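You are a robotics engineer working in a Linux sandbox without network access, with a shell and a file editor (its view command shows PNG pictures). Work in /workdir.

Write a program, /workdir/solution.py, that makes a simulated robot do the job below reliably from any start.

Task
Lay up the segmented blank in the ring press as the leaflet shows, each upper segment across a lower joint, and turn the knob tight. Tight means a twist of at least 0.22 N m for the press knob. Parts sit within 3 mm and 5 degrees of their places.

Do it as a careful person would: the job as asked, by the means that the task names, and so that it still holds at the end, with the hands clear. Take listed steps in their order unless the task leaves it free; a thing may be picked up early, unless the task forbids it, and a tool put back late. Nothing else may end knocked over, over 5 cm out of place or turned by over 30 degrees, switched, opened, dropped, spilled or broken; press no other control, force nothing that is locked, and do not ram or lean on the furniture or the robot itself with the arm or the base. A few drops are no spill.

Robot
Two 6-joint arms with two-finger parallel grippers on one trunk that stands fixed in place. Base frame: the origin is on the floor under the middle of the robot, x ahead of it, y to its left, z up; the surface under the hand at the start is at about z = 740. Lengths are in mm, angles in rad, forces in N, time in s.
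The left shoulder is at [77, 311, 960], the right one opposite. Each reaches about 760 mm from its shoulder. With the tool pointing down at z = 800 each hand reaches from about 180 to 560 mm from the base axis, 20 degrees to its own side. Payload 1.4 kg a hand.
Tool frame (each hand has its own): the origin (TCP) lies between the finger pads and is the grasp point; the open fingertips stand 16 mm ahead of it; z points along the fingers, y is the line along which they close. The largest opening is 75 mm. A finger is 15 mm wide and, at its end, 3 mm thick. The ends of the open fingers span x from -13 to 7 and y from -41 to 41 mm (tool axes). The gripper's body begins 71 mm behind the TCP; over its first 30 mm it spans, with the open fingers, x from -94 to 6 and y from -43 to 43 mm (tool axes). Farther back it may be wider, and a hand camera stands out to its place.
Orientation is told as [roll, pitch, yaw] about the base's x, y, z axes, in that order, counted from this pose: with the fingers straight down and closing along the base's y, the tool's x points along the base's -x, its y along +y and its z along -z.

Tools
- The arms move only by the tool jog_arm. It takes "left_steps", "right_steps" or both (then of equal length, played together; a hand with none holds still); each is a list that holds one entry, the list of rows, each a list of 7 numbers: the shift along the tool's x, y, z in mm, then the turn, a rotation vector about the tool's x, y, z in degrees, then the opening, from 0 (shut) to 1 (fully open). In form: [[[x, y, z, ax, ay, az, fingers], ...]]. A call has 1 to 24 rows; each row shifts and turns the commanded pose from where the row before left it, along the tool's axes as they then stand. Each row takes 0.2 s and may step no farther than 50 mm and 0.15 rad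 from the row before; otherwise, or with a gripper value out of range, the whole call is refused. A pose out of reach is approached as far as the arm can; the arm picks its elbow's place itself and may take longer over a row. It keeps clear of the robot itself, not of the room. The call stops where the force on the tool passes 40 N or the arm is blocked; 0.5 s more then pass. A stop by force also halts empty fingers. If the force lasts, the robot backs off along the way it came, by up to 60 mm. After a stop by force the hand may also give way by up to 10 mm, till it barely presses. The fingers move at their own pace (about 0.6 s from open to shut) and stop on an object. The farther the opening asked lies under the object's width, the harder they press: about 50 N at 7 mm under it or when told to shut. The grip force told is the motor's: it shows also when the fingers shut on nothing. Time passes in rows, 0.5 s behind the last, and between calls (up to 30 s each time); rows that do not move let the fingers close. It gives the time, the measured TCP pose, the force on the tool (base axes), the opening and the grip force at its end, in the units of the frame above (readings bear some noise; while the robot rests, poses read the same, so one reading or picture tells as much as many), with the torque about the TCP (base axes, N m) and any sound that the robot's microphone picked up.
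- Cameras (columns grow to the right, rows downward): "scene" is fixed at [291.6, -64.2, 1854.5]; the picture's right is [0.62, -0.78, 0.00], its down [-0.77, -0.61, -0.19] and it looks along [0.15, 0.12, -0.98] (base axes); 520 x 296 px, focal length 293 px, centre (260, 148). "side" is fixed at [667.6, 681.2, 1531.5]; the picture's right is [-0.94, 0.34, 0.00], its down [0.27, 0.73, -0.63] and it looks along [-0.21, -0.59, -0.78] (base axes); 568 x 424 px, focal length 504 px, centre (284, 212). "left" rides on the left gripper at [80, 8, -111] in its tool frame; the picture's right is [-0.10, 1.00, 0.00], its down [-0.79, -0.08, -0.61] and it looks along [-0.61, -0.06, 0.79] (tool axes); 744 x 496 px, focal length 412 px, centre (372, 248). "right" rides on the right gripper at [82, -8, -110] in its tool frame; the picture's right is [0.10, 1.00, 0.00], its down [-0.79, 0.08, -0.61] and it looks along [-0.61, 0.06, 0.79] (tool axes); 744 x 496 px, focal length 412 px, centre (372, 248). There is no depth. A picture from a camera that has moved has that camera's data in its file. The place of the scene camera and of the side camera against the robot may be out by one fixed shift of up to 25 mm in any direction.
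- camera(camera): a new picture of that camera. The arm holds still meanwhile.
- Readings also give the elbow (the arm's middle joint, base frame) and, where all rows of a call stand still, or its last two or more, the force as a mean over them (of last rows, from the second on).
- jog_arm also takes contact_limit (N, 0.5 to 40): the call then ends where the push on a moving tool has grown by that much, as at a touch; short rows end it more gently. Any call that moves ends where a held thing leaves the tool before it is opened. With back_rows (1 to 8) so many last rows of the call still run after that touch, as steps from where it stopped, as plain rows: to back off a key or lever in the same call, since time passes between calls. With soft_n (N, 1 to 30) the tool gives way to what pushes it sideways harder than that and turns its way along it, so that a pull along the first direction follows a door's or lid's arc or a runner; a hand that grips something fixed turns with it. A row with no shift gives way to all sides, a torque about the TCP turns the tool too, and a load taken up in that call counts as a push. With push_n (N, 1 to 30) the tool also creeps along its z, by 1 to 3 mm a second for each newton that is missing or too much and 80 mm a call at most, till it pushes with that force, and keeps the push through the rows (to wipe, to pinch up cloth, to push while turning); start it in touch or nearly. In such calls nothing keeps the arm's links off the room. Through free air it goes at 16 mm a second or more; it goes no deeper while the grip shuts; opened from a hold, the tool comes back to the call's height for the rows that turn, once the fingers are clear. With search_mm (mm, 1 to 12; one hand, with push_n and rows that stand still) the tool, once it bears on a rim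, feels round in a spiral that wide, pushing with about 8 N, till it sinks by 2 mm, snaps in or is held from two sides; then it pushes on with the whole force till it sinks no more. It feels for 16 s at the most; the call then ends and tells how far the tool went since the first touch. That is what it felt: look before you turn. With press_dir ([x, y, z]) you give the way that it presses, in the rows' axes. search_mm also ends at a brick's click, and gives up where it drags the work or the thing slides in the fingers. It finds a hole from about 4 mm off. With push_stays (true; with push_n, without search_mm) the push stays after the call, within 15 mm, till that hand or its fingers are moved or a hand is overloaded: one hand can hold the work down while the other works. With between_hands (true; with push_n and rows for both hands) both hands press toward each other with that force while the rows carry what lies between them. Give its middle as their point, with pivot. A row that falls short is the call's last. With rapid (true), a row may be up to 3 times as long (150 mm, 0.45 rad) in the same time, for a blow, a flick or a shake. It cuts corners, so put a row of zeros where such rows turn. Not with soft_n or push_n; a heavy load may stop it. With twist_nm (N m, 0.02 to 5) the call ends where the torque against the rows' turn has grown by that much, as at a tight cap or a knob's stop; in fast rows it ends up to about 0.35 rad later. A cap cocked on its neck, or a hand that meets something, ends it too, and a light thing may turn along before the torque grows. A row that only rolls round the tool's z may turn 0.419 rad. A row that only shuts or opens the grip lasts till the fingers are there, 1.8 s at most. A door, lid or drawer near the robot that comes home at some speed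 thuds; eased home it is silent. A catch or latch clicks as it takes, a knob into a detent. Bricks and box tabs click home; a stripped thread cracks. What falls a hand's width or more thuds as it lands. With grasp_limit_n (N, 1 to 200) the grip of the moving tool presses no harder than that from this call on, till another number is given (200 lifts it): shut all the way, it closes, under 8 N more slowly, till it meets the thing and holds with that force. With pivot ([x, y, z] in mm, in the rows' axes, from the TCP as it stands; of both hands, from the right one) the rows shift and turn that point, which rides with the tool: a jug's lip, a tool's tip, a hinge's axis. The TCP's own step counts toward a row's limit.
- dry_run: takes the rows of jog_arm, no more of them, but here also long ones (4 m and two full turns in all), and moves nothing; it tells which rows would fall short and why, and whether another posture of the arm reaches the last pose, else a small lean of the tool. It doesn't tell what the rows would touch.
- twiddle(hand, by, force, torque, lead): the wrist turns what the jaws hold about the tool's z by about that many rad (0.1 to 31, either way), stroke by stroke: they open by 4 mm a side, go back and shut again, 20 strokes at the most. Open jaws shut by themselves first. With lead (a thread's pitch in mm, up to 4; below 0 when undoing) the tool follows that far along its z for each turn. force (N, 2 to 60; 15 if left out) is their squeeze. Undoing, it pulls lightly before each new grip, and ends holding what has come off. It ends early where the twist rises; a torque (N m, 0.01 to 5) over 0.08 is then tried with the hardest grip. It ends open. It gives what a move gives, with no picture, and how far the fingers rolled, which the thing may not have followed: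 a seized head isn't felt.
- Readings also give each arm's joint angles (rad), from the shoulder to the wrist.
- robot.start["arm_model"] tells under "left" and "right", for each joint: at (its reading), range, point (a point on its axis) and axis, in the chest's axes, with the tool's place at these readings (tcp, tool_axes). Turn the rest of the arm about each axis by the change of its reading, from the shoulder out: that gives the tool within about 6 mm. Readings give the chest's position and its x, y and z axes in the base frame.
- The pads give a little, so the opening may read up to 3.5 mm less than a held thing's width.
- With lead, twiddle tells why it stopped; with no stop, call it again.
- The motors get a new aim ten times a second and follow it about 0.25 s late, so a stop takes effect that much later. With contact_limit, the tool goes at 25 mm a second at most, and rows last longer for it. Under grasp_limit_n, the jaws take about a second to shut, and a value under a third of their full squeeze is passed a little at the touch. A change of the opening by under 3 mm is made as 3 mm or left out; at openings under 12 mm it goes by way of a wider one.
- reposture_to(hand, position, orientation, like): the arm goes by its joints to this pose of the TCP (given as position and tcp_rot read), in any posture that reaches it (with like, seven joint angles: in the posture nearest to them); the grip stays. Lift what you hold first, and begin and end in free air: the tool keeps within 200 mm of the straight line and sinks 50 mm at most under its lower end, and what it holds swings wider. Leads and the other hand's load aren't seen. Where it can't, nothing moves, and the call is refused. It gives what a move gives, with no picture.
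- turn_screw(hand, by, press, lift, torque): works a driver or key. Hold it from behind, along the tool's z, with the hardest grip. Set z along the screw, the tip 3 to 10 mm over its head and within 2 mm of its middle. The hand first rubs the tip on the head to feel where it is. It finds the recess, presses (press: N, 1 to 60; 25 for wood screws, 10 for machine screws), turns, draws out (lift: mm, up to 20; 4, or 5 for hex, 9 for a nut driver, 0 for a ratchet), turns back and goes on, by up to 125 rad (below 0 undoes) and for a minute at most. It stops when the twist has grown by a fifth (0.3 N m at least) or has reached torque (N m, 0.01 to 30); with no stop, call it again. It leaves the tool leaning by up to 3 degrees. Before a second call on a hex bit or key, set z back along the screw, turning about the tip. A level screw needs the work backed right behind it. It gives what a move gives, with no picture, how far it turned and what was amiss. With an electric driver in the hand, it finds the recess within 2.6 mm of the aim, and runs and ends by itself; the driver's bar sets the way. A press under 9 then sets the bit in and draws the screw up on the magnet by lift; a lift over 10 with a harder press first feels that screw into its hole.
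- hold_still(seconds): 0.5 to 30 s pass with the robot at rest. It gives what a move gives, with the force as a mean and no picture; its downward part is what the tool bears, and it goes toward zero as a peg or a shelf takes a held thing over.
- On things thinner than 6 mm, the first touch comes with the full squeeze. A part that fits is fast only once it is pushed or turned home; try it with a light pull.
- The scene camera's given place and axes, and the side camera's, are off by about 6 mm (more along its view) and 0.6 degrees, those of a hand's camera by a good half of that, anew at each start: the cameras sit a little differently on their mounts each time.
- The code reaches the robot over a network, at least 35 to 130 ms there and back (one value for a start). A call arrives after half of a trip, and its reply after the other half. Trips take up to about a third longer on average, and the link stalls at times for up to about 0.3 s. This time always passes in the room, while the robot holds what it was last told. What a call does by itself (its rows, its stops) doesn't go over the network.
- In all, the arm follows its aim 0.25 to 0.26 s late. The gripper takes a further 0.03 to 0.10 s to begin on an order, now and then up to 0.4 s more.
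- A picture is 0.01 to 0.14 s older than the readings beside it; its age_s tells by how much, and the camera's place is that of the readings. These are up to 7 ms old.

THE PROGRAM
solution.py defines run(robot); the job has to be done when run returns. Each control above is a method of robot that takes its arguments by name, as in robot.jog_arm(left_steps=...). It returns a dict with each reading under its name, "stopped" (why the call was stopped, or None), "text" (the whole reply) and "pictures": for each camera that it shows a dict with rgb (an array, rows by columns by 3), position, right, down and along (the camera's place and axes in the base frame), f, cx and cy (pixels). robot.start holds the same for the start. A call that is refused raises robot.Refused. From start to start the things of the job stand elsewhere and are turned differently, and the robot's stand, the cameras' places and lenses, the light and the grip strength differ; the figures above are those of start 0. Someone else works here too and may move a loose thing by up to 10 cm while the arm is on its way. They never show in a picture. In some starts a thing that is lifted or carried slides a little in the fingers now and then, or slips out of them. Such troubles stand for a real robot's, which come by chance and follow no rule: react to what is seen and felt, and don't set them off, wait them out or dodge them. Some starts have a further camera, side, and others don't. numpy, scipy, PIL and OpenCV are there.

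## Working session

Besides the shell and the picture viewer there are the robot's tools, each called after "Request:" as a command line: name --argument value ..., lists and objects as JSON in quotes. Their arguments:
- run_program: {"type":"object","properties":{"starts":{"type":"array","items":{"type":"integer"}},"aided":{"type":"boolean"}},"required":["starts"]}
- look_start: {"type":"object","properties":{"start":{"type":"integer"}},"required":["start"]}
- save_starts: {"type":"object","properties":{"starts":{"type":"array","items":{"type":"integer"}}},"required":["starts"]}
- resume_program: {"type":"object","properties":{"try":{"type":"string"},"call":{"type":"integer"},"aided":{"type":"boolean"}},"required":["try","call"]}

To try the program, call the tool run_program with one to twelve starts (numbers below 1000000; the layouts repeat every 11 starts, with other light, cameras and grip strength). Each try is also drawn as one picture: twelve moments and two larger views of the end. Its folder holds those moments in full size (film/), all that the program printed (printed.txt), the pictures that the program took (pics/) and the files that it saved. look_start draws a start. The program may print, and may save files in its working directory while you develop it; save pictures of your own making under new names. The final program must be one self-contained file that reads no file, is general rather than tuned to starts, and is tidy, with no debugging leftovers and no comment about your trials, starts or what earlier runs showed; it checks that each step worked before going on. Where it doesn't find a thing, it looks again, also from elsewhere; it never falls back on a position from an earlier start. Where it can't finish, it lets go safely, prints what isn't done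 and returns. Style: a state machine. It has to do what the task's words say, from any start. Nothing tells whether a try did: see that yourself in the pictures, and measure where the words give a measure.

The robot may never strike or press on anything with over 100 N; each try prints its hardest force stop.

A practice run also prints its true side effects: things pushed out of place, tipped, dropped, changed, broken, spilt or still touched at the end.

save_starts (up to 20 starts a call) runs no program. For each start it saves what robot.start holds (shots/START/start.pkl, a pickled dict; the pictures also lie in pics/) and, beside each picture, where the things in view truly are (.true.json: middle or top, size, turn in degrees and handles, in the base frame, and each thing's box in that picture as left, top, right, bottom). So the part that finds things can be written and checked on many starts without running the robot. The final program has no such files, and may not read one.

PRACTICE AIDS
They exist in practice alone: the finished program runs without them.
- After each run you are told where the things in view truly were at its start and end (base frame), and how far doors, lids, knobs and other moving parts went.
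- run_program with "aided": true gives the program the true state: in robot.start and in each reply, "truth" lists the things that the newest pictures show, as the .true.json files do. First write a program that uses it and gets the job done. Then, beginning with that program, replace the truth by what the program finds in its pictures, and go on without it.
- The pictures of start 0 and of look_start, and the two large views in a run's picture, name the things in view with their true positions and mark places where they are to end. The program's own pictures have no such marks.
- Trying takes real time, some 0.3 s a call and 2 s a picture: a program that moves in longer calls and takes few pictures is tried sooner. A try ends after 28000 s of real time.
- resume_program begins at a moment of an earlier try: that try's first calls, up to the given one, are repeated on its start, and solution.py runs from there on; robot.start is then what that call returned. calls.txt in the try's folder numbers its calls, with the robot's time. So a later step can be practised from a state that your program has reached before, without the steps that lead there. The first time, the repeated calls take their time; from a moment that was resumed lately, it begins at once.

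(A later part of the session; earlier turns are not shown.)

```bash
cd /workdir; cat src/skills.py
```

```text
# --------------------------------------------------------------------------- moving and looking

class Mover:
    """Takes the arms around the scene and finds things with their cameras."""
    PRESS_VIEWS = ((330, 0, 15, 0), (300, 35, 35, 20), (240, 0, 60, -30), (300, -35, 35, 30), (360, -15, 45, -35), (250, 15, 45, 0))

    def __init__(self, robot):
        self.scene = Scene(robot)
        self.arms = self.scene.arms
        self.busy = list(self.arms)
        self.random = np.random.default_rng(0)

    def room(self, arm):
        other = self.scene.other(arm)
        return Room(self.scene, arm, [other.held], whole_hand(other.side, other.T, other.width))

    def move(self, arm, q, opening=None):
        """Takes the arm to the joints by a free way."""
        if arm.ease(q) < 0.5:
            raise Trouble(f"the {arm.name} arm does not reach that far")
        if arm not in self.busy:
            self.busy.append(arm)
        load = None if arm.held is None else apply(arm.in_hand, arm.held.shape.dots)
        arm.follow(self.room(arm).way(q, max(arm.width, opening or 0.0), load), opening=opening)

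    def travel(self, arm, T, opening=None):
        """Takes the tool to the pose, the other arm having made room."""
        self.park(self.scene.other(arm))
        self.move(arm, arm.kin.inverse(T), opening)

    def withdraw(self, arm):
        arm.follow(Room(self.scene, arm).way_out(arm.width), 14)

    def clear(self, arm):
        """Lets go of anything that the hand does not carry, and takes it up out of the work."""
        if arm.held is None and arm.opening == 0 and arm.width > 3:
            arm.grip(arm.width + SPARE)
        if arm in self.busy and arm.T[2, 3] < MAT_Z + ROD_TOP + 30:
            self.withdraw(arm)

    def park(self, arm):
        if arm in self.busy:
            self.move(arm, arm.kin.inverse(tool_pose((290, 470 * arm.side, 950), 35 * arm.side, 10)))
            self.busy.remove(arm)

    def nearest_arm(self, spot):
        free = [arm for arm in self.arms if arm.held is None]
        return min(free, key=lambda arm: norm(spot - arm.kin.base))

    def look_at(self, arm, spot, distance, turn=0.0, steepest=15, spin=0.0, opening=0.0, alone=True):
        """A view of the spot, or None if the arm cannot get one."""
        if alone:
            self.park(self.scene.other(arm))
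        q = self.room(arm).viewpoint(spot, distance, turn, steepest, spin, opening)
        if q is None:
            return None
        self.move(arm, q)
        if arm.opening != opening:
            arm.grip(opening)
        return self.scene.look(arm)

    def calibrate(self):
        """Finds the press, and the errors of both arms from how they see it; tells whether all views agree."""
        scene, sightings = self.scene, []

        def sight(arm, view):
            fit = scene.sight_press(view) if view is not None else Fit(None)
            if fit.quality > 0.7:
                sightings.append((arm, arm.joints, inv(view.T) @ squared_up(fit.T)))
                scene.press = Thing(RING_PRESS, calibrate(self.arms, sightings)[0])
                if scene.first_sighting is None:
                    scene.first_sighting, scene.home = sightings[0], scene.press.T

        first_y = 60 if scene.press is None else scene.press.p[1]
        for distance, y in itertools.product((380, 320), (first_y, 220, -120, -260, 340)):
            spot = np.array([570, y, MAT_Z])
            if not sightings:
                sight(self.nearest_arm(spot), self.look_at(self.nearest_arm(spot), spot, distance))
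        if not sightings:
            return False
        first = sightings[0][0]
        for arm, views in ((first, self.PRESS_VIEWS[:-1]), (scene.other(first), self.PRESS_VIEWS), (first, self.PRESS_VIEWS[-1:])):
            for view in views:
                sight(arm, self.look_at(arm, scene.press.p + 20 * UP, *view))
        misses = calibrate(self.arms, sightings)[1]
        arm, joints, seen = scene.first_sighting
        home = arm.kin.forward(joints + arm.bend(joints)) @ arm.mount @ seen
        scene.given = scene.press.T
        scene.home = scene.given if norm((home - scene.given)[:2, 3]) < 10 else shift((*home[:2, 3], MAT_Z))
        LOG("CAL", len(sightings), misses.max(), scene.press.p, (scene.home - scene.given)[:2, 3])
        return misses.max() < 6 and all(sum(s[0] is arm for s in sightings) >= 3 for arm in self.arms)

    def survey(self):
        scene = self.scene
        for arm in sorted(self.arms, key=lambda arm: arm not in self.busy):
            ys = [y for y in scene.home[1, 3] + np.array([-360, -130, 130, 360]) if self.nearest_arm(np.array([500, y, MAT_Z])) is arm]
            for x, y in [(660, y) for y in ys] + [(370, y) for y in ys[::-1]]:
                view = self.look_at(arm, np.array([x, y, MAT_Z]), 340)
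                if view is not None:
                    scene.take_stock(view)

    def look_over(self, spot, forget=0.0, vary=0.0):
        """Takes stock of the things around the spot, afresh of those within forget (mm); vary picks another view."""
        scene, arm = self.scene, self.nearest_arm(spot)
        turn, steepest, spin = vary * self.random.uniform((-30, -10, -20), (30, 20, 20))
        view = (self.look_at(arm, spot, 265, turn, 25 + int(steepest), spin) or self.look_at(arm, spot, 320)
                or self.look_at(arm, spot, 400))
        if view is not None:
            scene.forget([t for t in scene.loose if norm((t.p - spot)[:2]) < forget])
            scene.take_stock(view, thorough=True)

    def look_over_press(self, arm):
        """Finds the press from afar, and takes stock of what lies on it and around it."""
        scene, other = self.scene, self.scene.other(arm)
        turn, steepest = self.random.uniform((-25, 20), (25, 45))
        for eye, view in itertools.product((arm, other), ((290, turn, int(steepest)), (330, 0, 25), (400, 25, 35))):
            view = self.look_at(eye, scene.press.p + 25 * UP, *view, opening=Arm.OPEN)
            if view is not None and self.sees_press(view, 12):
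                return scene.take_stock(view, thorough=True)
        raise Trouble("the press is not to be seen")

    def sees_press(self, view, reach=6):
        """Corrects the pose of the press, which is sought farther off if it is not within reach (mm)."""
        scene, press = self.scene, self.scene.press
        fit = search(view, PRESS, [press.T], int(reach * view.scale_at(press.p)), (reach, reach, 3, 1.5, 1.5, 4), scene.bodies(press))
        if fit.quality < 0.6:
            LOG("press?", fit.quality)
            fit = max(fit, scene.sight_press(view), key=lambda fit: fit.quality)
        LOG("press", view, press, fit)
        if fit.quality < 0.55 or tilt_of(fit.T) > 5 * DEG:
            return False
        scene.move_press(squared_up(fit.T, yaw_of(press.T)))
        return True

    def refit(self, view, thing, reach):
        """Corrects the pose of a thing that lies within reach (mm) of where it was."""
        if thing is self.scene.press:
            if not self.sees_press(view, reach):
                raise Trouble("the press is not where it was")
            return
        ray = unit(thing.p - view.eye)
        guesses = [shift(ray * depth) @ turned(thing.T, turn) for turn in (0, -6, 6) for depth in (0, -5, 5)]
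        fit = search(view, thing.shape, guesses, int(reach * view.scale_at(thing.p)), (reach, reach, 4, 6, 6, 10),
                     self.scene.bodies(thing), keep=5)
        LOG("refit", view, thing, fit)
        if fit.quality < 0.5:
            raise Trouble(f"the {thing.kind.name} is not where it was")
        thing.T = fit.T

    def sight_held(self, arm, view, reach):
        """Finds the held thing in the hand, where it may have slid and turned."""
        thing = arm.held
        thing.T = arm.T @ arm.in_hand
        others, axes = self.scene.bodies(thing), arm.T[:3, :3]
        fit = search(view, thing.shape, [thing.T], int(reach * view.scale_at(thing.p)), (reach, 1.0, reach, 2, 8, 2), others, axes)
        if fit.quality < 0.6:
            swings = arm.T @ pose(about(1, np.array([0, -8, 8, -16, 16, -25, 25]) * DEG)) @ arm.in_hand
            wider = search(view, thing.shape, list(swings), int(12 * view.scale_at(thing.p)), (9, 2, 9, 5, 10, 5), others, axes, 5)
            fit = wider if wider.quality > fit.quality + 0.05 else fit
        LOG("held", view, thing, fit)
        if fit.quality < 0.42:
            raise Trouble(f"the {thing.kind.name} is not in the hand as it should be")
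        thing.T, arm.in_hand = fit.T, inv(arm.T) @ fit.T


# --------------------------------------------------------------------------- handling loose things

class Handler(Mover):
    """Picks things up, puts them down and slides them over the table."""

    def reach_down(self, arm, thing, G, opening):
        """Brings the open fingers around the thing, to the pose G in the frame of its stance."""
        grasps = thing.grasps
        self.travel(arm, lifted(thing.stance @ G, LIFT), opening)
        for _ in range(3):
            self.refit(self.scene.look(arm), thing, 16)
            if thing.grasps is not grasps:
                raise Trouble(f"the {thing.kind.name} does not lie as it seemed to")
            if norm((thing.stance @ G - arm.T)[:2, 3]) < 7:
                break
            arm.line(lifted(thing.stance @ G, LIFT - 4))
        goal = thing.stance @ G
        arm.line(lifted(goal, 2.5))
        arm.settle(goal, WORLD, (2.5, 2.5, 1.5, 3, 3, 3))
        LOG("at grasp", difference(goal, arm.T))

    def pick(self, arm, thing, g):
        """Takes the thing with its grasp number g and lifts it."""
        G, width = thing.grasps.T[g], thing.grasps.width[g]
        self.reach_down(arm, thing, G, width + SPARE)
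        arm.grip(0.0)
        LOG("width", arm.width)
        if abs(arm.width + 1.0 - width) > 3.5:
            raise Trouble(f"the fingers missed the {thing.kind.name}")
        arm.held, thing.seat = thing, None
        arm.in_hand = inv(nudged(G, difference(thing.stance @ G, arm.T) * [1, 0, 1, 0, 1, 0])) @ thing.in_stance
        arm.line(lifted(arm.T, LIFT - 2), 14)
        self.sight_held(arm, self.scene.look(arm), 6)

    def let_go(self, arm):
        thing, arm.held = arm.held, None
        thing.T = arm.T @ arm.in_hand
        arm.grip(arm.width + SPARE)

    def put_down(self, arm, goal, T):
        """Sets the held thing down on the table, with the tool at the goal and the thing near the pose T."""
        scene, thing = self.scene, arm.held
        self.travel(arm, lifted(goal, LIFT))
        self.sight_held(arm, scene.look(arm), 3)
        arm.line(lifted(goal, -1.0 - min(scene.hover(thing.shape, goal @ arm.in_hand), 2.0)))
        self.let_go(arm)
        thing.T = pose(T[:3, :3], (*thing.p[:2], T[2, 3]))
        self.withdraw(arm)
        self.refit(scene.look(arm), thing, 8)

    def set_aside(self, arm):
        """Sets the held thing down as it is turned, on the freest spot of the table within reach."""
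        scene, thing = self.scene, arm.held
        tools = shift(scene.spots - (arm.T @ arm.in_hand)[:3, 3]) @ arm.T
        tools = shift(-np.outer(scene.hover(thing.shape, tools @ arm.in_hand), UP)) @ tools
        room = Room(scene, arm)
        free = room.reach(tools) * scene.may_lie(scene.spots) * room.gaps(scene.spots + 12 * UP)
        goal = tools[(free + 0.01 * room.reach(tools)).argmax()]
        self.put_down(arm, goal, goal @ arm.in_hand)

    def rake(self, thing, arm, T, stroke):
        """Sets the shut fingers behind the thing at the pose T and draws them along the stroke."""
        before = thing.p
        self.travel(arm, lifted(T, 26), 0.0)
        self.refit(self.scene.look(arm), thing, 16)
        T = shift(thing.p - before) @ T
        arm.line(T, 7)
        arm.settle(T, WORLD, (3, 3, 2, 4, 4, 4), 2)
        rise = 0.0 if thing.upright else 9.0
        path = [(0.3, 0.0), (0.65, rise), (1.0, rise), (0.93, rise + 3), (0.9, LIFT)]
        arm.trace([shift(share * stroke + height * UP) @ T for share, height in path], 6)
        thing.T = shift(stroke - 12 * unit(stroke)) @ thing.T

    def draw_press(self, arm, g, goal):
        """Slides the press by its rod to the goal."""
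        scene, G = self.scene, ROD_GRASPS.T[g]
        self.reach_down(arm, scene.press, G, 30.0)
        arm.grip(0.0)
        LOG("width", arm.width)
        if not 3 < arm.width < 11:
            raise Trouble("the fingers missed the rod")
        hold, aim = inv(scene.press.T) @ arm.T, goal
        for _ in range(5):
            arm.line(aim @ hold, 6)
            guess = arm.T @ inv(hold)
            scene.move_press(pose(about(2, yaw_of(guess)), (*guess[:2, 3], MAT_Z)))
            self.refit(scene.look(arm), scene.press, 14)
            miss = difference(scene.press.T, goal)
            LOG("DRAWN", miss)
            if norm(miss[:2]) < 6 and abs(miss[5]) < 3 * DEG:
                break
            hold = inv(scene.press.T) @ arm.T
            aim = nudged(goal, 0.3 * miss * [1, 1, 0, 0, 0, 1])
        arm.grip(30.0)
        self.refit(scene.look(arm), scene.press, 8)
        self.withdraw(arm)


# --------------------------------------------------------------------------- building up in the press

class Worker(Handler):
    """Lays the parts in the press and turns the knob."""
    TWIST, MOST_STROKES = 0.3, 36

    def tool_for(self, arm, T):
        """The pose of the tool that puts the held thing at the pose T in the press's frame."""
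        return self.scene.press.T @ T @ inv(arm.in_hand)

    def sight_over_press(self, arm, reach=6):
        """Finds the held thing and the press in one picture of the hand's own camera."""
        view = self.scene.look(arm)
        self.sight_held(arm, view, 3)
        self.refit(view, self.scene.press, reach)

    def hold_at(self, arm, T, slack, sight, looks=4):
        """Brings the held thing to a pose in the press's frame, by sight; tells whether it is within the slack."""
        scene = self.scene
        for left in range(looks, -1, -1):
            sight(arm)
            goal, axes = self.tool_for(arm, T), (scene.press.T @ T)[:3, :3]
            misses = arm.misses(goal, axes, slack)
            LOG("hold", difference(scene.press.T @ T, arm.held.T), np.abs(misses).max())
            if np.abs(misses).max() < 1.15 or not left:
                return np.abs(misses).max() < 1.5
            if misses[2] > 1.4:
                arm.line(lifted(goal, 2), 7)
            arm.settle(goal, axes, slack)

    def fit_laid(self, view, thing):
        """The best fit of a segment in or on its seat, and whether it lies flat there."""
        seat, press, others = thing.seat, self.scene.press.T, self.scene.bodies(thing)
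        places = [press @ seat.near(along, 0.7 * seat.layer) for along in (0, -2, 2)]
        spread = (2, 2, 0.3, 0.3, 0.3, 3) if seat.layer else (1, 0.6, 0.3, 0.3, 0.3, 1)
        flat = search(view, SEGMENT, places, 4 + 3 * seat.layer, spread, others, places[0][:3, :3])
        leans = ((1.5, 3, 14, 0), (-1.5, 3, -14, 0), (0, 2.5, 0, -6), (0, 2.5, 0, 6), (2, 5.6, 0, 0))
        if seat.layer:
            leans = ((-5, 0, 0, 0), (6, 0, 0, 0), (2, 6, 0, 14), (2, 6, 0, -14))
        fits = [search(view, SEGMENT, [press @ seat.near(0, *lean)], 7, (3, 3, 3, 6, 6, 3), others) for lean in leans]
        fit = max(fits, key=lambda fit: fit.quality)
        LOG("fits", flat.quality, difference(press @ seat.T, flat.T), fit.quality, difference(press @ seat.T, fit.T))
        fit = flat if flat.quality > fit.quality - 0.06 else fit
        LOG("laid", view, thing, fit)
        offset = difference(press @ seat.T, fit.T)
        return fit, offset, fit.quality > 0.33 and offset[2] < 1.8 and norm(offset[3:5]) < 4 * DEG

    def lay_segment(self, arm, seat):
        """Lays the held segment in its seat; it comes down outside its neighbours and goes in from there."""
        scene, thing = self.scene, arm.held
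        neighbours = sum(seat.adjoins(t.seat) for t in scene.laid)
        up, out = (4.5, 0.6 + 0.2 * neighbours) if seat.layer else (9.3, 0.0)
        aside = 6.5 if neighbours else out
        self.travel(arm, self.tool_for(arm, seat.near(out=aside, up=LIFT + 3)))
        self.sight_over_press(arm, 12)
        if not Room(scene, arm).space(self.tool_for(arm, seat.near(up=up)), arm.width + SPARE - 4):
            raise Trouble(f"the {thing.kind.name} is held in a way that leaves the hand no room")
        for attempt in range(2):
            above = self.tool_for(arm, seat.near(out=aside, up=LIFT))
            if attempt or norm((above - arm.T)[:3, 3]) > 12:
                arm.line(above)
            if neighbours:
                arm.settle(above, (scene.press.T @ seat.T)[:3, :3], (1.5, 3, 6, 3, 3, 2))
            goal = self.tool_for(arm, seat.near(out=aside, up=up + 2))
            arm.line(goal, 8)
            if (arm.T - goal)[2, 3] < 7.5:
                break
        else:
            raise Trouble(f"something is in the way of the {thing.kind.name}")
        self.hold_at(arm, seat.near(out=out, up=up), (0.8, 0.65, 2.0, 2.5, 1.5, 1.3), self.sight_over_press, 5)
        LOG("rel", difference(scene.press.T @ seat.T, thing.T))
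        self.let_go(arm)
        thing.seat, thing.T = seat, scene.press.T @ seat.T
        view = scene.look(arm)
        self.refit(view, scene.press, 6)
        fit, offset, flat = self.fit_laid(view, thing)
        LOG("LAID", thing.kind.name[:3], SEATS.index(seat), offset, flat)
        if not flat or norm(offset[:2]) > 4.5:
            thing.seat, thing.T, thing.failures = None, fit.T, thing.failures + 1
        self.withdraw(arm)

    def inspect(self, layer):
        """Looks at a layer with both cameras and frees the seats whose segments do not sit; tells whether all do."""
        scene = self.scene
        sightings = {thing: [] for thing in scene.laid if thing.seat.layer == layer}
        for arm in sorted(self.arms, key=lambda arm: arm not in self.busy):
            view = self.look_at(arm, scene.press.p + 30 * UP, 245, steepest=20, opening=Arm.OPEN)
            if view is not None and self.sees_press(view, 12):
                for thing, seen in sightings.items():
                    seen.append(self.fit_laid(view, thing))
        for thing, seen in sightings.items():
            if not seen:
                raise Trouble("the press is not to be seen")
            weights = np.array([(fit.quality * fit.seen + 0.01) ** 3 for fit, _, _ in seen])
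            offsets, flats = (np.array([sighting[i] for sighting in seen]) for i in (1, 2))
            offset = np.average(offsets, 0, weights * np.where(flats, 1.0, 0.3))
            LOG("insp", SEATS.index(thing.seat), *[x for s in seen for x in (s[0].quality, s[0].seen, s[1])])
            thing.T = nudged(scene.press.T @ thing.seat.T, offset)
            if weights @ flats < 0.25 * weights.sum() or norm(offset[:2]) > 2.3 or abs(offset[5]) > 3.5 * DEG:
                LOG("UNSEATED", SEATS.index(thing.seat), offset)
                thing.seat, thing.failures = None, thing.failures + 1
        return all(thing.seat for thing in sightings)

    def sight_from_aside(self, arm):
        """Places the press against the held thing as the other arm's camera sees the two."""
        scene, thing = self.scene, arm.held
        view = scene.look(scene.other(arm))
        thing.T = expected = arm.T @ arm.in_hand
        guesses = [shift(unit(thing.p - view.eye) * depth) @ expected for depth in (0, -6, 6, -12, 12)]
        fit = search(view, thing.shape, guesses, int(16 * view.scale_at(thing.p)), (12, 12, 8, 4, 4, 0.1), keep=5)
        LOG("held", view, thing, fit)
        if fit.quality < 0.5:
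            raise Trouble(f"the {thing.kind.name} is not to be seen over the rod")
        thing.T = fit.T
        scene.move_press(fit.T @ inv(expected) @ scene.press.T)
        self.refit(view, scene.press, 16)
        scene.move_press(expected @ inv(fit.T) @ scene.press.T)
        thing.T = expected

    def watch(self, arm):
        """Has the other arm look at the rod from its side."""
        watcher = self.scene.other(arm)
        for view in ((290, 0, 45), (320, 0, 40), (290, 20 * watcher.side, 45), (370, 0, 45)):
            if self.look_at(watcher, self.scene.press.p + 60 * UP, *view, alone=False) is not None:
                return
        raise Trouble(f"the {watcher.name} camera gets no view of the rod")

    def lay_plate(self, arm, seat, turn):
        """Threads the held plate on the rod and lowers it on the ring."""
        scene, thing = self.scene, arm.held

        def at(up):
            return turned(seat.near(up=up), turn)

        def height():
            return difference(scene.press.T @ seat.T, thing.T)[2]

        self.travel(arm, self.tool_for(arm, at(seat.travel + 22)))
        self.sight_held(arm, scene.look(arm), 3)
        self.watch(arm)
        self.sight_from_aside(arm)
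        for _ in range(7):
            arm.line(self.tool_for(arm, at(seat.travel + 5)), 6)
            self.hold_at(arm, at(seat.travel + 3), (0.6, 0.6, 1.6, 1.2, 1.2, 20), self.sight_from_aside)
            arm.line(self.tool_for(arm, at(seat.travel - 12)), 4)
            self.sight_from_aside(arm)
            LOG("PLATE", difference(scene.press.T @ at(seat.travel), thing.T))
            if height() < seat.travel - 3.5:
                break
        else:
            raise Trouble("the plate does not go on the rod")
        for over in (0, 3, 7, 12):
            before = height()
            arm.line(self.tool_for(arm, at(-over)), 5)
            self.sight_from_aside(arm)
            LOG("PLATE", difference(scene.press.T @ at(0), thing.T))
            if height() < 1.5 or before - 1.0 < height() < 4.0:
                break
        self.let_go(arm)
        thing.seat, thing.T = seat, scene.press.T @ at(0)
        self.withdraw(arm)
        view = scene.look(scene.other(arm))
        self.refit(view, scene.press, 16)
        self.refit(view, thing, 6)
        LOG("LAID plate", difference(scene.press.T @ at(0), thing.T))
        if height() > 3.5 or tilt_of(thing.T) > 4 * DEG:
            thing.seat = None
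            raise Trouble("the plate does not lie flat on the ring")
        thing.T = pose(about(2, yaw_of(thing.T)), thing.p)

    def sight_over_plate(self, arm, reach=6):
        """Finds the plate's hub, and with it the rod, and the knob if it is held, with the hand's own camera."""
        scene = self.scene
        view, plate = scene.look(arm), scene.the(TOP_PLATE)
        if arm.held is not None:
            self.sight_held(arm, view, 3)
        guesses = [shift(unit(plate.p - view.eye) * depth) @ plate.T for depth in reach * np.array([0, -0.5, 0.5, -1, 1])]
        others = scene.bodies(plate, *(t for t in scene.laid if t.shape is SEGMENT))
        fit = search(view, PLATE, guesses, int(reach * view.scale_at(plate.p)), (reach, reach, 4, 1, 1, 0.1), others, keep=5)
        LOG("plate", view, plate, fit)
        if fit.quality < 0.45:
            raise Trouble("the plate is not where it was")
        scene.move_press(shift(apply(fit.T, PLATE_TOP * UP) - apply(plate.T, PLATE_TOP * UP)) @ scene.press.T)
        return view

    def turn_knob(self, arm, degrees, drift, step):
        """Turns the gripped knob clockwise about the rod, aiming to drift meanwhile; tells whether the twist rose."""
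        knob, before = self.scene.the(STAR_KNOB), arm.T
        shares = np.linspace(0, 1, int(degrees / 8) + 2)[1:]
        shifts = np.outer(shares, drift - degrees * PITCH / 360 * UP)
        poses = pose(about(2, -shares * degrees * DEG), knob.p + shifts) @ shift(-knob.p) @ before
        try:
            arm.trace(poses, step, twist_nm=self.TWIST)
        except Stopped as stop:
            LOG("TWIST", stop, arm.moment * 100)
            if "torque" not in str(stop):
                raise
            return True
        finally:
            knob.T = rigid(arm.T @ inv(before) @ knob.T)
        return False

    def start_knob(self, arm, seat, start, length):
        """Sets the held knob on the rod's end and gives it a first turn, which a light pull has to prove."""
        scene, knob = self.scene, arm.held

        def at(up):
            return turned(seat.near(up=seat.travel + up), start)

        def height():
            self.sight_over_plate(arm)
            LOG("KNOB", difference(scene.press.T @ at(0), knob.T))
            return difference(scene.press.T @ at(0), knob.T)[2]

        self.travel(arm, self.tool_for(arm, at(22)))
        self.sight_over_plate(arm, 12)
        for _ in range(5):
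            arm.line(self.tool_for(arm, at(9)), 6)
            self.hold_at(arm, at(4), (0.7, 0.7, 1.8, 1.5, 1.5, 8), self.sight_over_plate, 5)
            arm.line(self.tool_for(arm, at(-5)), 3)
            height()
            self.turn_knob(arm, min(length, 60), -4 * UP, 25)
            low, T = height(), arm.T
            arm.line(lifted(T, 6), 3)
            if height() < min(low + 1.5, 2.0):
                arm.line(T, 3)
                self.let_go(arm)
                knob.seat = seat
                return self.withdraw(arm)
            arm.line(lifted(arm.T, 6))
        raise Trouble("the knob does not take the thread")

    def sight_knob(self, arm):
        """Finds the knob on the rod; returns its offset from its seat on the hub."""
        scene, knob = self.scene, self.scene.the(STAR_KNOB)
        view = self.sight_over_plate(arm, 10)
        place = scene.press.T @ knob.seat.T
        level = pose(about(2, yaw_of(knob.T)), (*place[:2, 3], knob.p[2]))
        fit = search(view, KNOB, list(turned(level, (0, -15, 15, 30))), 8, (1.5, 1.5, 3, 1, 1, 15), scene.bodies(knob), keep=4)
        LOG("knob", view, knob, fit)
        if fit.quality < 0.4:
            raise Trouble("the knob is not on the rod")
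        knob.T = pose(about(2, yaw_of(fit.T)), fit.T[:3, 3])
        return difference(place, knob.T)

    def tighten(self, arm, G, start, length):
        """Turns the knob stroke by stroke; tells whether it is down on the hub and has twice stopped the hand."""
        scene, knob = self.scene, self.scene.the(STAR_KNOB)
        LOG("STROKES", arm.name, round(tilt_of(G) / DEG), start, length)

        def tool(turn, up=0.0):
            return pose(about(2, yaw_of(scene.press.T) + turn * DEG), knob.p + up * UP) @ G

        self.travel(arm, tool(start, 25), KNOB_OPENING)
        self.sight_knob(arm)
        arm.line(tool(start))
        home, bias, stops = knob.p, -2.0 * UP, 0
        for _ in range(self.MOST_STROKES):
            offset = self.sight_knob(arm)
            turn = start - (start + 12 - offset[5] / DEG) % 60 + 12
            if abs(turn - start) > 14:
                arm.line(tool(turn))
            arm.settle(tool(turn), WORLD, (2, 2, 2.2, 4, 4, 5), 2)
            arm.grip(0.0)
            if not 32 < arm.width < 43:
                raise Trouble("the fingers missed the knob")
            before, degrees = knob.T, 30.0 if stops else max(turn - start + length, 20.0)
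            homeward = np.clip(0.5 * (home - knob.p), -4, 4) * (1, 1, 0)
            stopped = self.turn_knob(arm, degrees, (bias + homeward) * degrees / length, 9 if stops else 36)
            done, moved = -wrap(yaw_of(knob.T) - yaw_of(before)) / DEG, (knob.T - before)[:3, 3]
            LOG("STROKE", offset, round(turn - start), arm.width, round(done), moved, bias, scene.press.p[:2], arm.moment * 100)
            scene.move_press(shift(moved * (1, 1, 0)) @ scene.press.T)
            knob.T = pose(about(2, yaw_of(knob.T)), before[:3, 3] + moved * (1, 1, 0) - done * PITCH / 360 * UP)
            if done > 0.7 * length:
                bias = np.clip(bias + 0.6 * np.r_[(homeward - moved)[:2], -max(moved[2], 0.0)], -9, 9)
            arm.grip(KNOB_OPENING)
            stops = stops + 1 if stopped and done < 15 else int(stopped)
            if stops >= 2 and offset[2] < 3.0:
                return True
            arm.trace([tool(t) for t in np.linspace(turn - done, start, 12)[1:]], 48)
        return False
```

```bash
cd /workdir; cat src/kin.py src/arm.py src/shapes.py src/grasp.py
```

```text
import itertools
import math

import cv2
import numpy as np
from scipy.optimize import least_squares, linear_sum_assignment
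from scipy.spatial import ConvexHull
from scipy.spatial.transform import Rotation

DEG = math.pi / 180
UP = np.array([0.0, 0.0, 1.0])
WORLD = np.eye(3)
TOOL_DOWN = np.diag([-1.0, 1.0, -1.0])


# --------------------------------------------------------------------------- geometry

def norm(v):
    return np.linalg.norm(v, axis=-1)


def unit(v):
    v = np.asarray(v, float)
    return v / np.maximum(norm(v), 1e-12)[..., None]


def wrap(a, period=2 * math.pi):
    return (a + period / 2) % period - period / 2


def rot(v):
    return Rotation.from_rotvec(v).as_matrix()


def rotvec(R):
    return Rotation.from_matrix(R).as_rotvec()


def about(axis, angle):
    """Rotations about the x (0), y (1) or z (2) axis."""
    i, j = (axis + 1) % 3, (axis + 2) % 3
    R = np.zeros(np.shape(angle) + (3, 3))
    R[..., axis, axis] = 1.0
    R[..., i, i] = R[..., j, j] = np.cos(angle)
    R[..., j, i] = np.sin(angle)
    R[..., i, j] = -R[..., j, i]
    return R


def pose(R=WORLD, p=(0, 0, 0)):
    T = np.zeros(np.broadcast_shapes(np.shape(R)[:-2], np.shape(p)[:-1]) + (4, 4))
    T[..., :3, :3], T[..., :3, 3], T[..., 3, 3] = R, p, 1.0
    return T


def shift(p):
    return pose(WORLD, p)


def lifted(T, height):
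    return shift(height * UP) @ T


def inv(T):
    Rt = np.swapaxes(T[..., :3, :3], -1, -2)
    return pose(Rt, -(Rt @ T[..., :3, 3:])[..., 0])


def rigid(T):
    """The pose freed of rounding errors."""
    return pose(rot(rotvec(T[:3, :3])), T[:3, 3])


def apply(T, pts):
    """Points under one pose, or under each pose of a stack."""
    pts = np.asarray(pts, float)
    if T.ndim == 2:
        return pts @ T[:3, :3].T + T[:3, 3]
    return pts @ np.swapaxes(T[..., :3, :3], -1, -2) + T[..., None, :3, 3]


def nudged(T, step):
    return T @ pose(rot(step[3:]), step[:3])


def difference(T, goal):
    """The step, in the axes of T, that leads to goal."""
    D = inv(T) @ goal
    return np.r_[D[:3, 3], rotvec(D[:3, :3])]


def yaw_of(T):
    return math.atan2(T[1, 0], T[0, 0])


def tilt_of(T):
    return math.acos(min(1.0, abs(T[2, 2])))


def tool_pose(p, yaw=0.0, tilt=0.0, spin=0.0):
    """Fingers down, tipped forward by tilt towards the heading yaw and spun about their own axis (degrees)."""
    return pose(about(2, yaw * DEG) @ about(1, -tilt * DEG) @ TOOL_DOWN @ about(2, spin * DEG), p)


class Kinematics:
    """One arm; its joints are azimuth, shoulder, elbow, wrist pitch, wrist lean and roll."""
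    SHOULDER, UPPER, FORE, WRIST, STRAIGHT = 20.0, 264.0, 252.2, 74.0, 0.240
    TCP = np.array([44.0, 0.0, 166.3])
    LOW = np.array([-2.5, -1.535, 0.24, -1.535, -1.535, -2.059])
    HIGH = np.array([2.5, 2.059, 3.054, 1.535, 1.535, 2.059])

    def __init__(self, side):
        self.side = side
        self.base = np.array([60.0, 300.0 * side, 960.0])

    def from_reading(self, q):
        s = self.side
        return np.array([-s * q[0], q[1], q[3], q[4], s * (q[5] - math.pi / 2), -s * q[6]])

    def forward(self, q):
        az, shoulder, elbow, wrist, lean, roll = np.moveaxis(q, -1, 0)
        links = ((self.UPPER, shoulder), (self.FORE, shoulder + elbow - self.STRAIGHT),
                 (self.WRIST, shoulder + elbow + wrist))
        r = self.SHOULDER + sum(length * np.sin(a) for length, a in links)
        z = sum(length * np.cos(a) for length, a in links)
        R = about(2, az) @ about(1, links[2][1]) @ about(0, -lean) @ about(2, roll)
        return pose(R, self.base + np.stack([r * np.cos(az), r * np.sin(az), z], -1) + R @ self.TCP)

    def inverse(self, T):
        """Elbow-up joints for the poses; NaN where they lie out of reach."""
        R = T[..., :3, :3]
        w = T[..., :3, 3] - R @ self.TCP - self.base
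        az = np.arctan2(w[..., 1], w[..., 0])
        L = about(2, -az) @ R
        lean = np.arcsin(np.clip(L[..., 1, 2], -1, 1))
        pitch = (np.arctan2(L[..., 0, 2], L[..., 2, 2]) + 1.0) % (2 * math.pi) - 1.0
        roll = np.arctan2(L[..., 1, 0], L[..., 1, 1])
        r = np.hypot(w[..., 0], w[..., 1]) - self.SHOULDER - self.WRIST * np.sin(pitch)
        z = w[..., 2] - self.WRIST * np.cos(pitch)
        c = (r * r + z * z - self.UPPER ** 2 - self.FORE ** 2) / (2 * self.UPPER * self.FORE)
        bend = np.where(np.abs(c) <= 1, np.arccos(np.clip(c, -1, 1)), np.nan)
        shoulder = np.arctan2(r, z) - np.arctan2(self.FORE * np.sin(bend), self.UPPER + self.FORE * c)
        elbow = bend + self.STRAIGHT
        return np.stack([az, shoulder, elbow, pitch - shoulder - elbow, lean, roll], -1)

    def jacobian(self, q):
        """Shift of the TCP and turn of the tool, in base axes, for a small step of each joint."""
        T, moved = self.forward(q), self.forward(q + 1e-5 * np.eye(6))
        return np.c_[moved[:, :3, 3] - T[:3, 3], rotvec(moved[:, :3, :3] @ T[:3, :3].T)].T / 1e-5

    def ease(self, q):
        """How far (degrees) the joints are from their limits; the bend of the elbow counts half."""
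        low = (q - self.LOW) * [1, 1, 0.5, 1, 1, 1]
        return np.nan_to_num(np.minimum(low, self.HIGH - q).min(-1) / DEG, nan=-90.0)


# --------------------------------------------------------------------------- arms

class Trouble(Exception):
    """A step did not go as planned; the job looks again and goes on."""


class Stopped(Trouble):
    """The robot ended a move early."""


def camera_pose(picture):
    R = np.c_[picture["right"], picture["down"], picture["along"]]
    return pose(rot(rotvec(R)), picture["position"])


class Arm:
    """One arm with its hand. Poses are true ones: the readings put right by the calibrated errors."""
    MOUNTS = {"left": ((-28.45, -31.38, 91.77), (80.5, 7.9, -110.2)),
              "right": ((-30.59, -27.73, 81.12), (80.5, -7.9, -110.2))}
    OPEN = 75.0
    # What the readings miss: six joint offsets and the wrist's sag (degrees), and the shift of the arm's base (mm).
    USUAL_ERRORS = np.array([0, 0, 0, 0, 0, -1.0, 0.9, 0, 0, 0])
    ERROR_SPREAD = np.array([0.5, 1.4, 1.2, 2.0, 1.3, 2.2, 0.4, 6.0, 1.6, 1.0])
    # Per joint: the lead that overcomes friction in a steady move, and the threshold, gain
    # and scatter of its answer to a pulse of one row.
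    LEAD = np.array([0.33, 1.35, 0.8, 0.7, 0.55, 0.55]) * DEG
    THRESHOLD = np.array([[0.85, 2.5, 1.3, 1.3, 0.9, 0.85], [0.85, 2.1, 1.2, 0.9, 0.9, 0.85]]) * DEG
    GAIN = np.array([0.4, 0.65, 0.7, 0.42, 0.3, 0.37])
    SCATTER = np.array([0.08, 0.22, 0.16, 0.08, 0.06, 0.06]) * DEG
    SUBSETS = np.array(list(itertools.product((0.0, 1.0), repeat=6)))[1:]

    def __init__(self, robot, name):
        self.robot, self.name = robot, name
        self.side = 1 if name == "left" else -1
        self.told, self.kin = Kinematics(self.side), Kinematics(self.side)
        turn, place = self.MOUNTS[name]
        self.nominal_mount = self.mount = pose(rot(np.array(turn) * DEG), place)
        self.set_errors(self.USUAL_ERRORS)
        self.held, self.in_hand = None, None
        self.lead = np.array([self.LEAD, self.LEAD])
        self.threshold = self.THRESHOLD.copy()
        self.read(robot.start)
        self.command, self.opening = self.reading, self.OPEN
        self.told_mount = inv(self.reading) @ camera_pose(robot.start["pictures"][name])

    def set_errors(self, errors):
        self.errors = errors
        self.kin.base = self.told.base + errors[7:]

    def bend(self, q):
        """How far the true joints are ahead of their readings."""
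        return (self.errors[:6] + np.sin(q[..., 1:4].sum(-1))[..., None] * self.errors[6] * np.eye(6)[3]) * DEG

    def ease(self, q):
        return np.minimum(self.kin.ease(q), self.kin.ease(q - self.bend(q)))

    @property
    def q(self):
        return self.joints + self.bend(self.joints)

    @property
    def T(self):
        return self.kin.forward(self.q)

    def read(self, reply):
        roll, pitch, yaw = reply[self.name + "_tcp_rot"]
        R = about(2, yaw) @ about(1, pitch) @ about(0, roll) @ TOOL_DOWN
        self.width = reply[self.name + "_grip_width"]
        self.moment = np.array(reply[self.name + "_moment"])
        self.angles = list(reply[self.name + "_joint angles"])
        self.locate(pose(R, reply[self.name + "_position"]), self.told.from_reading(self.angles))

    def locate(self, reading, q):
        """Finds the joints, near q, that go with a reading of the tool's pose."""
        weights = np.repeat([0.03, 3.0], 3)
        A = np.r_[self.told.jacobian(q) * weights[:, None], np.eye(6)]
        b = np.r_[self.twist(self.told.forward(q), reading) * weights, np.zeros(6)]
        self.reading, self.joints = reading, q + np.linalg.lstsq(A, b, rcond=None)[0]

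    def picture(self):
        picture = self.robot.camera(camera=self.name)["pictures"][self.name]
        self.locate(camera_pose(picture) @ inv(self.told_mount), self.joints)
        return picture

    @staticmethod
    def twist(T, goal):
        return np.r_[goal[:3, 3] - T[:3, 3], rotvec(goal[:3, :3] @ T[:3, :3].T)]

    def play(self, aims, opening=None, **options):
        """Sends the joint aims, one a row, and raises Stopped if the robot stops early."""
        if opening is not None:
            self.opening = float(np.clip(opening, 0.0, self.OPEN))
        stretch = 3.0 if options.get("rapid") else 1.0
        aims, rows = np.array(aims), []
        aims = aims - self.bend(aims - self.bend(aims))
        for goal in self.told.forward(np.clip(aims, self.told.LOW + 0.02, self.told.HIGH)):
            whole = difference(self.command, goal)
            parts = int(max(norm(whole[:3]) / 49.0, norm(whole[3:]) / 0.148) / stretch) + 1
            for left in range(parts, 0, -1):
                step = difference(self.command, goal) / left
                rows.append([*step[:3].tolist(), *(step[3:] / DEG).tolist(), self.opening / self.OPEN])
                self.command = nudged(self.command, step)
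        for i in range(0, len(rows), 24):
            reply = self.robot.jog_arm(**{self.name + "_steps": [rows[i:i + 24]]}, **options)
            self.read(reply)
            if reply["stopped"]:
                self.regain(reply["stopped"])
                raise Stopped(f"the {self.name} arm stopped: {reply['stopped']}")

    def regain(self, why):
        """Makes the present pose the commanded one, unless the stop has done so."""
        self.command = self.reading
        if "now the measured one" in why:
            return
        roll, pitch, yaw = Rotation.from_matrix(self.reading[:3, :3] @ TOOL_DOWN).as_euler("xyz")
        try:
            self.read(self.robot.reposture_to(hand=self.name, position=self.reading[:3, 3].tolist(),
                                              orientation=[roll, pitch, yaw], like=self.angles))
        except self.robot.Refused as refusal:
            raise Trouble(f"the {self.name} arm is stuck: {refusal}") from None

    def grip(self, opening):
        """Sets the fingers to the opening (mm) with the arm at rest."""
        self.play([self.q] * 3, opening)

    def follow(self, waypoints, step=40.0, opening=None, **options):
        """Moves through the joint waypoints, step mm a row at most, leading each joint by its friction."""
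        knots = np.array([self.q, *waypoints])
        fine = np.concatenate([np.linspace(a, b, 8, endpoint=False) for a, b in zip(knots, knots[1:])] + [knots[-1:]])
        T = self.kin.forward(fine)
        lengths = np.maximum(norm(np.diff(T[:, :3, 3], axis=0)), 330 * np.abs(np.diff(fine, axis=0)).max(1))
        travelled = np.r_[0, np.cumsum(lengths + 1e-6)]
        n = int(travelled[-1] / step + 2.5)
        pace = np.minimum(np.minimum(np.arange(n) + 1, n - np.arange(n)) * 0.4, 1.0)
        at = np.cumsum(pace) / pace.sum() * travelled[-1]
        path = np.stack([np.interp(at, travelled, column) for column in fine.T], 1)
        moves = np.diff(path, axis=0, prepend=[self.q])
        ways = np.sign(moves) * (np.abs(moves) > 0.03 * DEG) * (np.ptp(fine, axis=0) > 0.2 * DEG)
        aims = path + ways * np.where(ways > 0, self.lead[1], self.lead[0])
        self.play([*aims, aims[-1], aims[-1], path[-1]], opening, **options)
        for j in np.flatnonzero(np.abs(moves[-3:].sum(0)) * np.abs(ways[-1]) > 1.0 * DEG):
            way = int(ways[-1, j] > 0)
            learnt = self.lead[way, j] + 0.25 * (path[-1, j] - self.q[j]) * ways[-1, j]
            self.lead[way, j] = np.clip(learnt, 0.3 * self.LEAD[j], 1.8 * self.LEAD[j])

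    def trace(self, poses, step=10.0, **options):
        """Moves the tool through the poses."""
        qs = self.kin.inverse(np.array(poses))
        if self.ease(qs).min() < 0.5:
            raise Trouble(f"the {self.name} arm does not reach that far")
        self.follow(qs, step, **options)

    def line(self, goal, step=10.0):
        """Moves the tool straight to the pose."""
        start = self.T
        whole = difference(start, goal)
        n = int(norm(whole[:3]) / 15) + 1
        self.trace([nudged(start, whole * i / n) for i in range(1, n + 1)], step)

    def misses(self, goal, axes, slack):
        """The way left to the goal along and about the axes, in multiples of the slack (mm, degrees)."""
        return self.weights(axes, slack) @ self.twist(self.T, goal)

    @staticmethod
    def weights(axes, slack):
        return np.kron(np.eye(2), axes.T) / (np.array(slack) * np.repeat([1.0, DEG], 3))[:, None]

    def settle(self, goal, axes, slack, tries=3):
        """Taps the joints towards the goal till the tool is within the slack; tells whether it is."""
        for _ in range(tries):
            miss = self.misses(goal, axes, slack)
            if np.abs(miss).max() < 1.0:
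                return True
            self.tap(self.best_steps(miss, self.weights(axes, slack) @ self.kin.jacobian(self.q)))
        return np.abs(self.misses(goal, axes, slack)).max() < 1.0

    def best_steps(self, miss, J):
        """Joint steps that leave the least miss, given that every joint that moves adds scatter."""
        effect = (J * J).sum(0)
        A = J * self.SUBSETS[:, None, :]
        At = np.swapaxes(A, 1, 2)
        steps = np.linalg.solve(At @ A + np.diag(0.02 * effect), (At @ miss)[..., None])[..., 0]
        scatter = self.SUBSETS * self.SCATTER ** 2 + 0.02 * steps ** 2
        left = miss - steps @ J.T
        return steps[(norm(left) ** 2 + scatter @ effect + 10.0 * (np.abs(left).max(1) > 0.8)).argmin()]

    def tap(self, steps):
        """Moves joints by small steps: a pulse for the finest ones, a held lead for the others."""
        before, ways, joints = self.q, np.sign(steps), np.arange(6)
        up = (steps > 0).astype(int)
        held = np.abs(steps) > 0.8 * DEG
        pulse = ways * (self.threshold[up, joints] + np.abs(steps) / self.GAIN)
        lead = np.where(held, steps + ways * self.lead[up, joints], 0.0)
        aims = [lead] * (3 * held.any()) + [np.where(held, lead, pulse), steps]
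        self.play(before + np.array(aims), rapid=True)
        gone = (self.q - before) * ways
        for j in np.flatnonzero((ways != 0) & ~held):
            short = (abs(steps[j]) - gone[j]) / self.GAIN[j]
            learnt = self.threshold[up[j], j] + 0.45 * short
            self.threshold[up[j], j] = np.clip(learnt, 0.4 * self.THRESHOLD[0, j], 1.8 * self.THRESHOLD[0, j])


# --------------------------------------------------------------------------- the things of the job

TABLE_Z, MAT_Z = 740.0, 749.0
MAT_HALF = np.array([152.0, 398.0])
FLOOR, RIM, ROD_TOP = 11.4, 17.0, 93.9
RING_RADIUS, THICK, WIDE, LONG = 52.0, 22.0, 28.0, 54.1
PLATE_TOP, PITCH = 29.0, 1.25
MITRE = 22.5 * DEG


def octagon(apothem, z):
    return circle(apothem / math.cos(MITRE), 8, z, MITRE)


def press_shape():
    """Origin under the rod; x points at the middle of a side."""
    outer, trough, island = octagon(88.0, RIM), octagon(66.55, RIM), octagon(37.25, RIM)
    solids = [prism(outer, 0, FLOOR), prism(island, FLOOR - 1, RIM), prism(circle(3.95, 10, 0), FLOOR, ROD_TOP)]
    solids += [prism(np.r_[a, b], FLOOR - 1, RIM) for a, b in zip(loop(outer), loop(trough))]
    edges = [loop(outer), loop(trough), loop(island), loop(at_height(outer, 0)), loop(at_height(trough, FLOOR)),
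             loop(at_height(island, FLOOR)), np.stack([outer, at_height(outer, 0)], 1), loop(circle(3.3, 8, ROD_TOP))]
    return Shape(solids, edges, [(0, 0, 3.95, RIM + 2, ROD_TOP - 7)])


def segment_shape(chamfer=0.8):
    """Origin in the middle; x runs along the ring and y outwards."""
    def face(inset, z):
        y = np.array([1, 1, -1, -1]) * (WIDE / 2 - inset)
        half = LONG / 2 - inset / math.cos(MITRE) + (y - WIDE / 2) * math.tan(MITRE)
        return np.c_[half * [1, -1, -1, 1], y, np.full(4, z)]

    h = THICK / 2
    faces = [face(chamfer, h), face(0, h - chamfer), face(0, chamfer - h), face(chamfer, -h)]
    return Shape([Solid(np.concatenate(faces))], [loop(f) for f in faces] + [np.stack(faces[1:3], 1)])


def plate_shape(radius=66.0, thick=6.9, hub=18.3, top=PLATE_TOP):
    """Origin in the middle of the underside."""
    disc, boss = circle(radius, 40, 0), circle(hub, 24, 0)
    edges = [loop(disc), loop(circle(radius - 0.3, 40, thick - 0.3)), loop(at_height(boss, thick)),
             loop(circle(hub - 0.4, 24, top - 0.4)), loop(circle(4.6, 12, top - 0.5))]
    return Shape([prism(disc, 0, thick - 0.6), prism(boss, thick - 1, top - 0.8)], edges,
                 [(0, 0, hub, thick + 1, top - 2), (0, 0, radius, 1, thick - 1)])


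def knob_shape(mean=18.95, wave=1.8, low=6.7, top=19.1, boss=7.5):
    """Origin under the brass boss; x points at a lobe."""
    def star(inset, z):
        rim = circle(1.0, 60, 0)
        return at_height(rim * (mean - inset + wave * np.cos(np.arange(60) * math.pi / 5))[:, None], z)

    body = star(0.5, 0)
    bars = [prism(body[(np.r_[-3:4, 27:34] + 10 * k) % 60], low + 0.4, top - 0.4) for k in range(3)]
    lobes = [(x, y, 4.5, low + 1.5, top - 1.5) for x, y, _ in circle(mean + wave - 4.5, 6, 0)]
    return Shape(bars + [prism(circle(mean - wave - 0.5, 12, 0), low + 0.4, top - 0.4), prism(circle(boss, 16, 0), 0, low + 1)],
                 [loop(star(0.4, top - 0.4)), loop(star(0.4, low + 0.4)), loop(circle(boss, 16, 0))],
                 lobes + [(0, 0, boss, 0.5, low - 0.5)])


PRESS, SEGMENT, PLATE, KNOB = press_shape(), segment_shape(), plate_shape(), knob_shape()
FULL_PRESS = PRESS.solids + [prism(octagon(68.0, 0), FLOOR, FLOOR + 2 * THICK)]


# --------------------------------------------------------------------------- the hand, in its tool frame

def finger(side, sections):
    """A piece of a shut finger through sections (z, x of its back, thickness)."""
    return Solid([(x, side * y, z) for z, back, thick in sections for x in (back, 6.5) for y in (0, thick)])


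FINGERS = {side: [finger(side, ((16, -6.5, 3), (-11, -30, 7.3))),
                  finger(side, ((-11, -30, 7.3), (-49, -66, 23), (-57, -88, 25), (-68, -88, 25)))] for side in (1, -1)}
PALM = [box((-94, 7), (-44, 44), (-105, -66)), box((-6, 7), (-40, 40), (-68, -56)),
        box((-80, -8), (-36, 36), (-215, -105))]
CAMERA = {side: [box((66, 101), (8 * side - 15, 8 * side + 15), (-136, -101)),
                 box((-8, 70), (8 * side - 5, 8 * side + 5), (-126, -114))] for side in (1, -1)}


def hand_bodies(T, width):
    """The parts of the hand that its camera sees."""
    return [(PALM[:2], T, 1.5)] + [(FINGERS[s], T @ shift((0, s * width / 2, 0)), 1.0) for s in (1, -1)]


def whole_hand(side, T, width):
    return hand_bodies(T, width) + [(PALM[2:] + CAMERA[side], T, 1.5)]


def finger_outline(width):
    """The edges of the open fingers that stand out against the room."""
    marks = np.array([(6.15, 0.37, 17.52), (-6.54, -0.4, 14.95), (-48.37, 2.08, -31.78),
                      (6.19, 2.9, 15.45), (6.54, 7.32, -10.87), (6.85, 22.79, -48.54)]) + [0, width / 2, 0]
    ends = marks[[(0, 1), (1, 2), (3, 4), (4, 5), (0, 3)], :]
    ends = ends + (ends[:, ::-1] - ends) * 0.08
    return Shape([], [ends, ends * [1, -1, 1]])


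# --------------------------------------------------------------------------- ways to hold things

SPARE, KNOB_OPENING = 16.0, 64.0
TILTS = (-30, -20, -10, 0, 10, 20, 27, 33, 39, 45)


class Grasps:
    """Tool poses in a thing's frame, each with the thing's width between the fingers and a merit.

    A hold is (centre, height of the fingertips, heading, width, merit); the tool may be tilted in each.
    """

    def __init__(self, holds):
        entries = [(self.tool_at(centre, tips, heading, tilt), width, merit - abs(tilt - 15) / 150)
                   for centre, tips, heading, width, merit in holds for tilt in TILTS]
        self.T, self.width, self.merit = (np.array(column) for column in zip(*entries))
        self.opening = self.width + SPARE

    @staticmethod
    def tool_at(centre, tips, heading, tilt):
        T = tool_pose((0, 0, 0), heading, tilt)
        pad, corners = apply(T, (0, 0, 9)), apply(T, [(-6.5, 0, 16), (6.5, 0, 16)])
        return shift((centre[0] - pad[0], centre[1] - pad[1], tips - corners[:, 2].min())) @ T


SEGMENT_GRASPS = Grasps([((0, 0), -3, heading, WIDE, 1.0) for heading in (0, 180)] +
                        [((-3.95 * end, 4.43), -3, heading * end, 50.0, 0.7) for end in (1, -1) for heading in (67.5, -112.5)])
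EDGEWISE_GRASPS = Grasps([((0, 0), tips, heading, THICK, 1 - tips / 20) for tips in (-2, 4) for heading in (0, 180)])
PLATE_GRASPS = Grasps([((0, 0), 13, heading, 36.6, 1.0) for heading in range(0, 360, 15)])
KNOB_GRASPS = Grasps([((0, 0), 5, heading, 37.0, 1.0) for heading in range(0, 360, 60)] +
                     [((0, 0), 7, heading, 41.5, 0.5) for heading in range(30, 360, 60)])
ROD_GRASPS = Grasps([((0, 0), tips, heading, 8.0, 1 - tips / 200) for tips in (24, 42, 64) for heading in range(0, 360, 20)])
```

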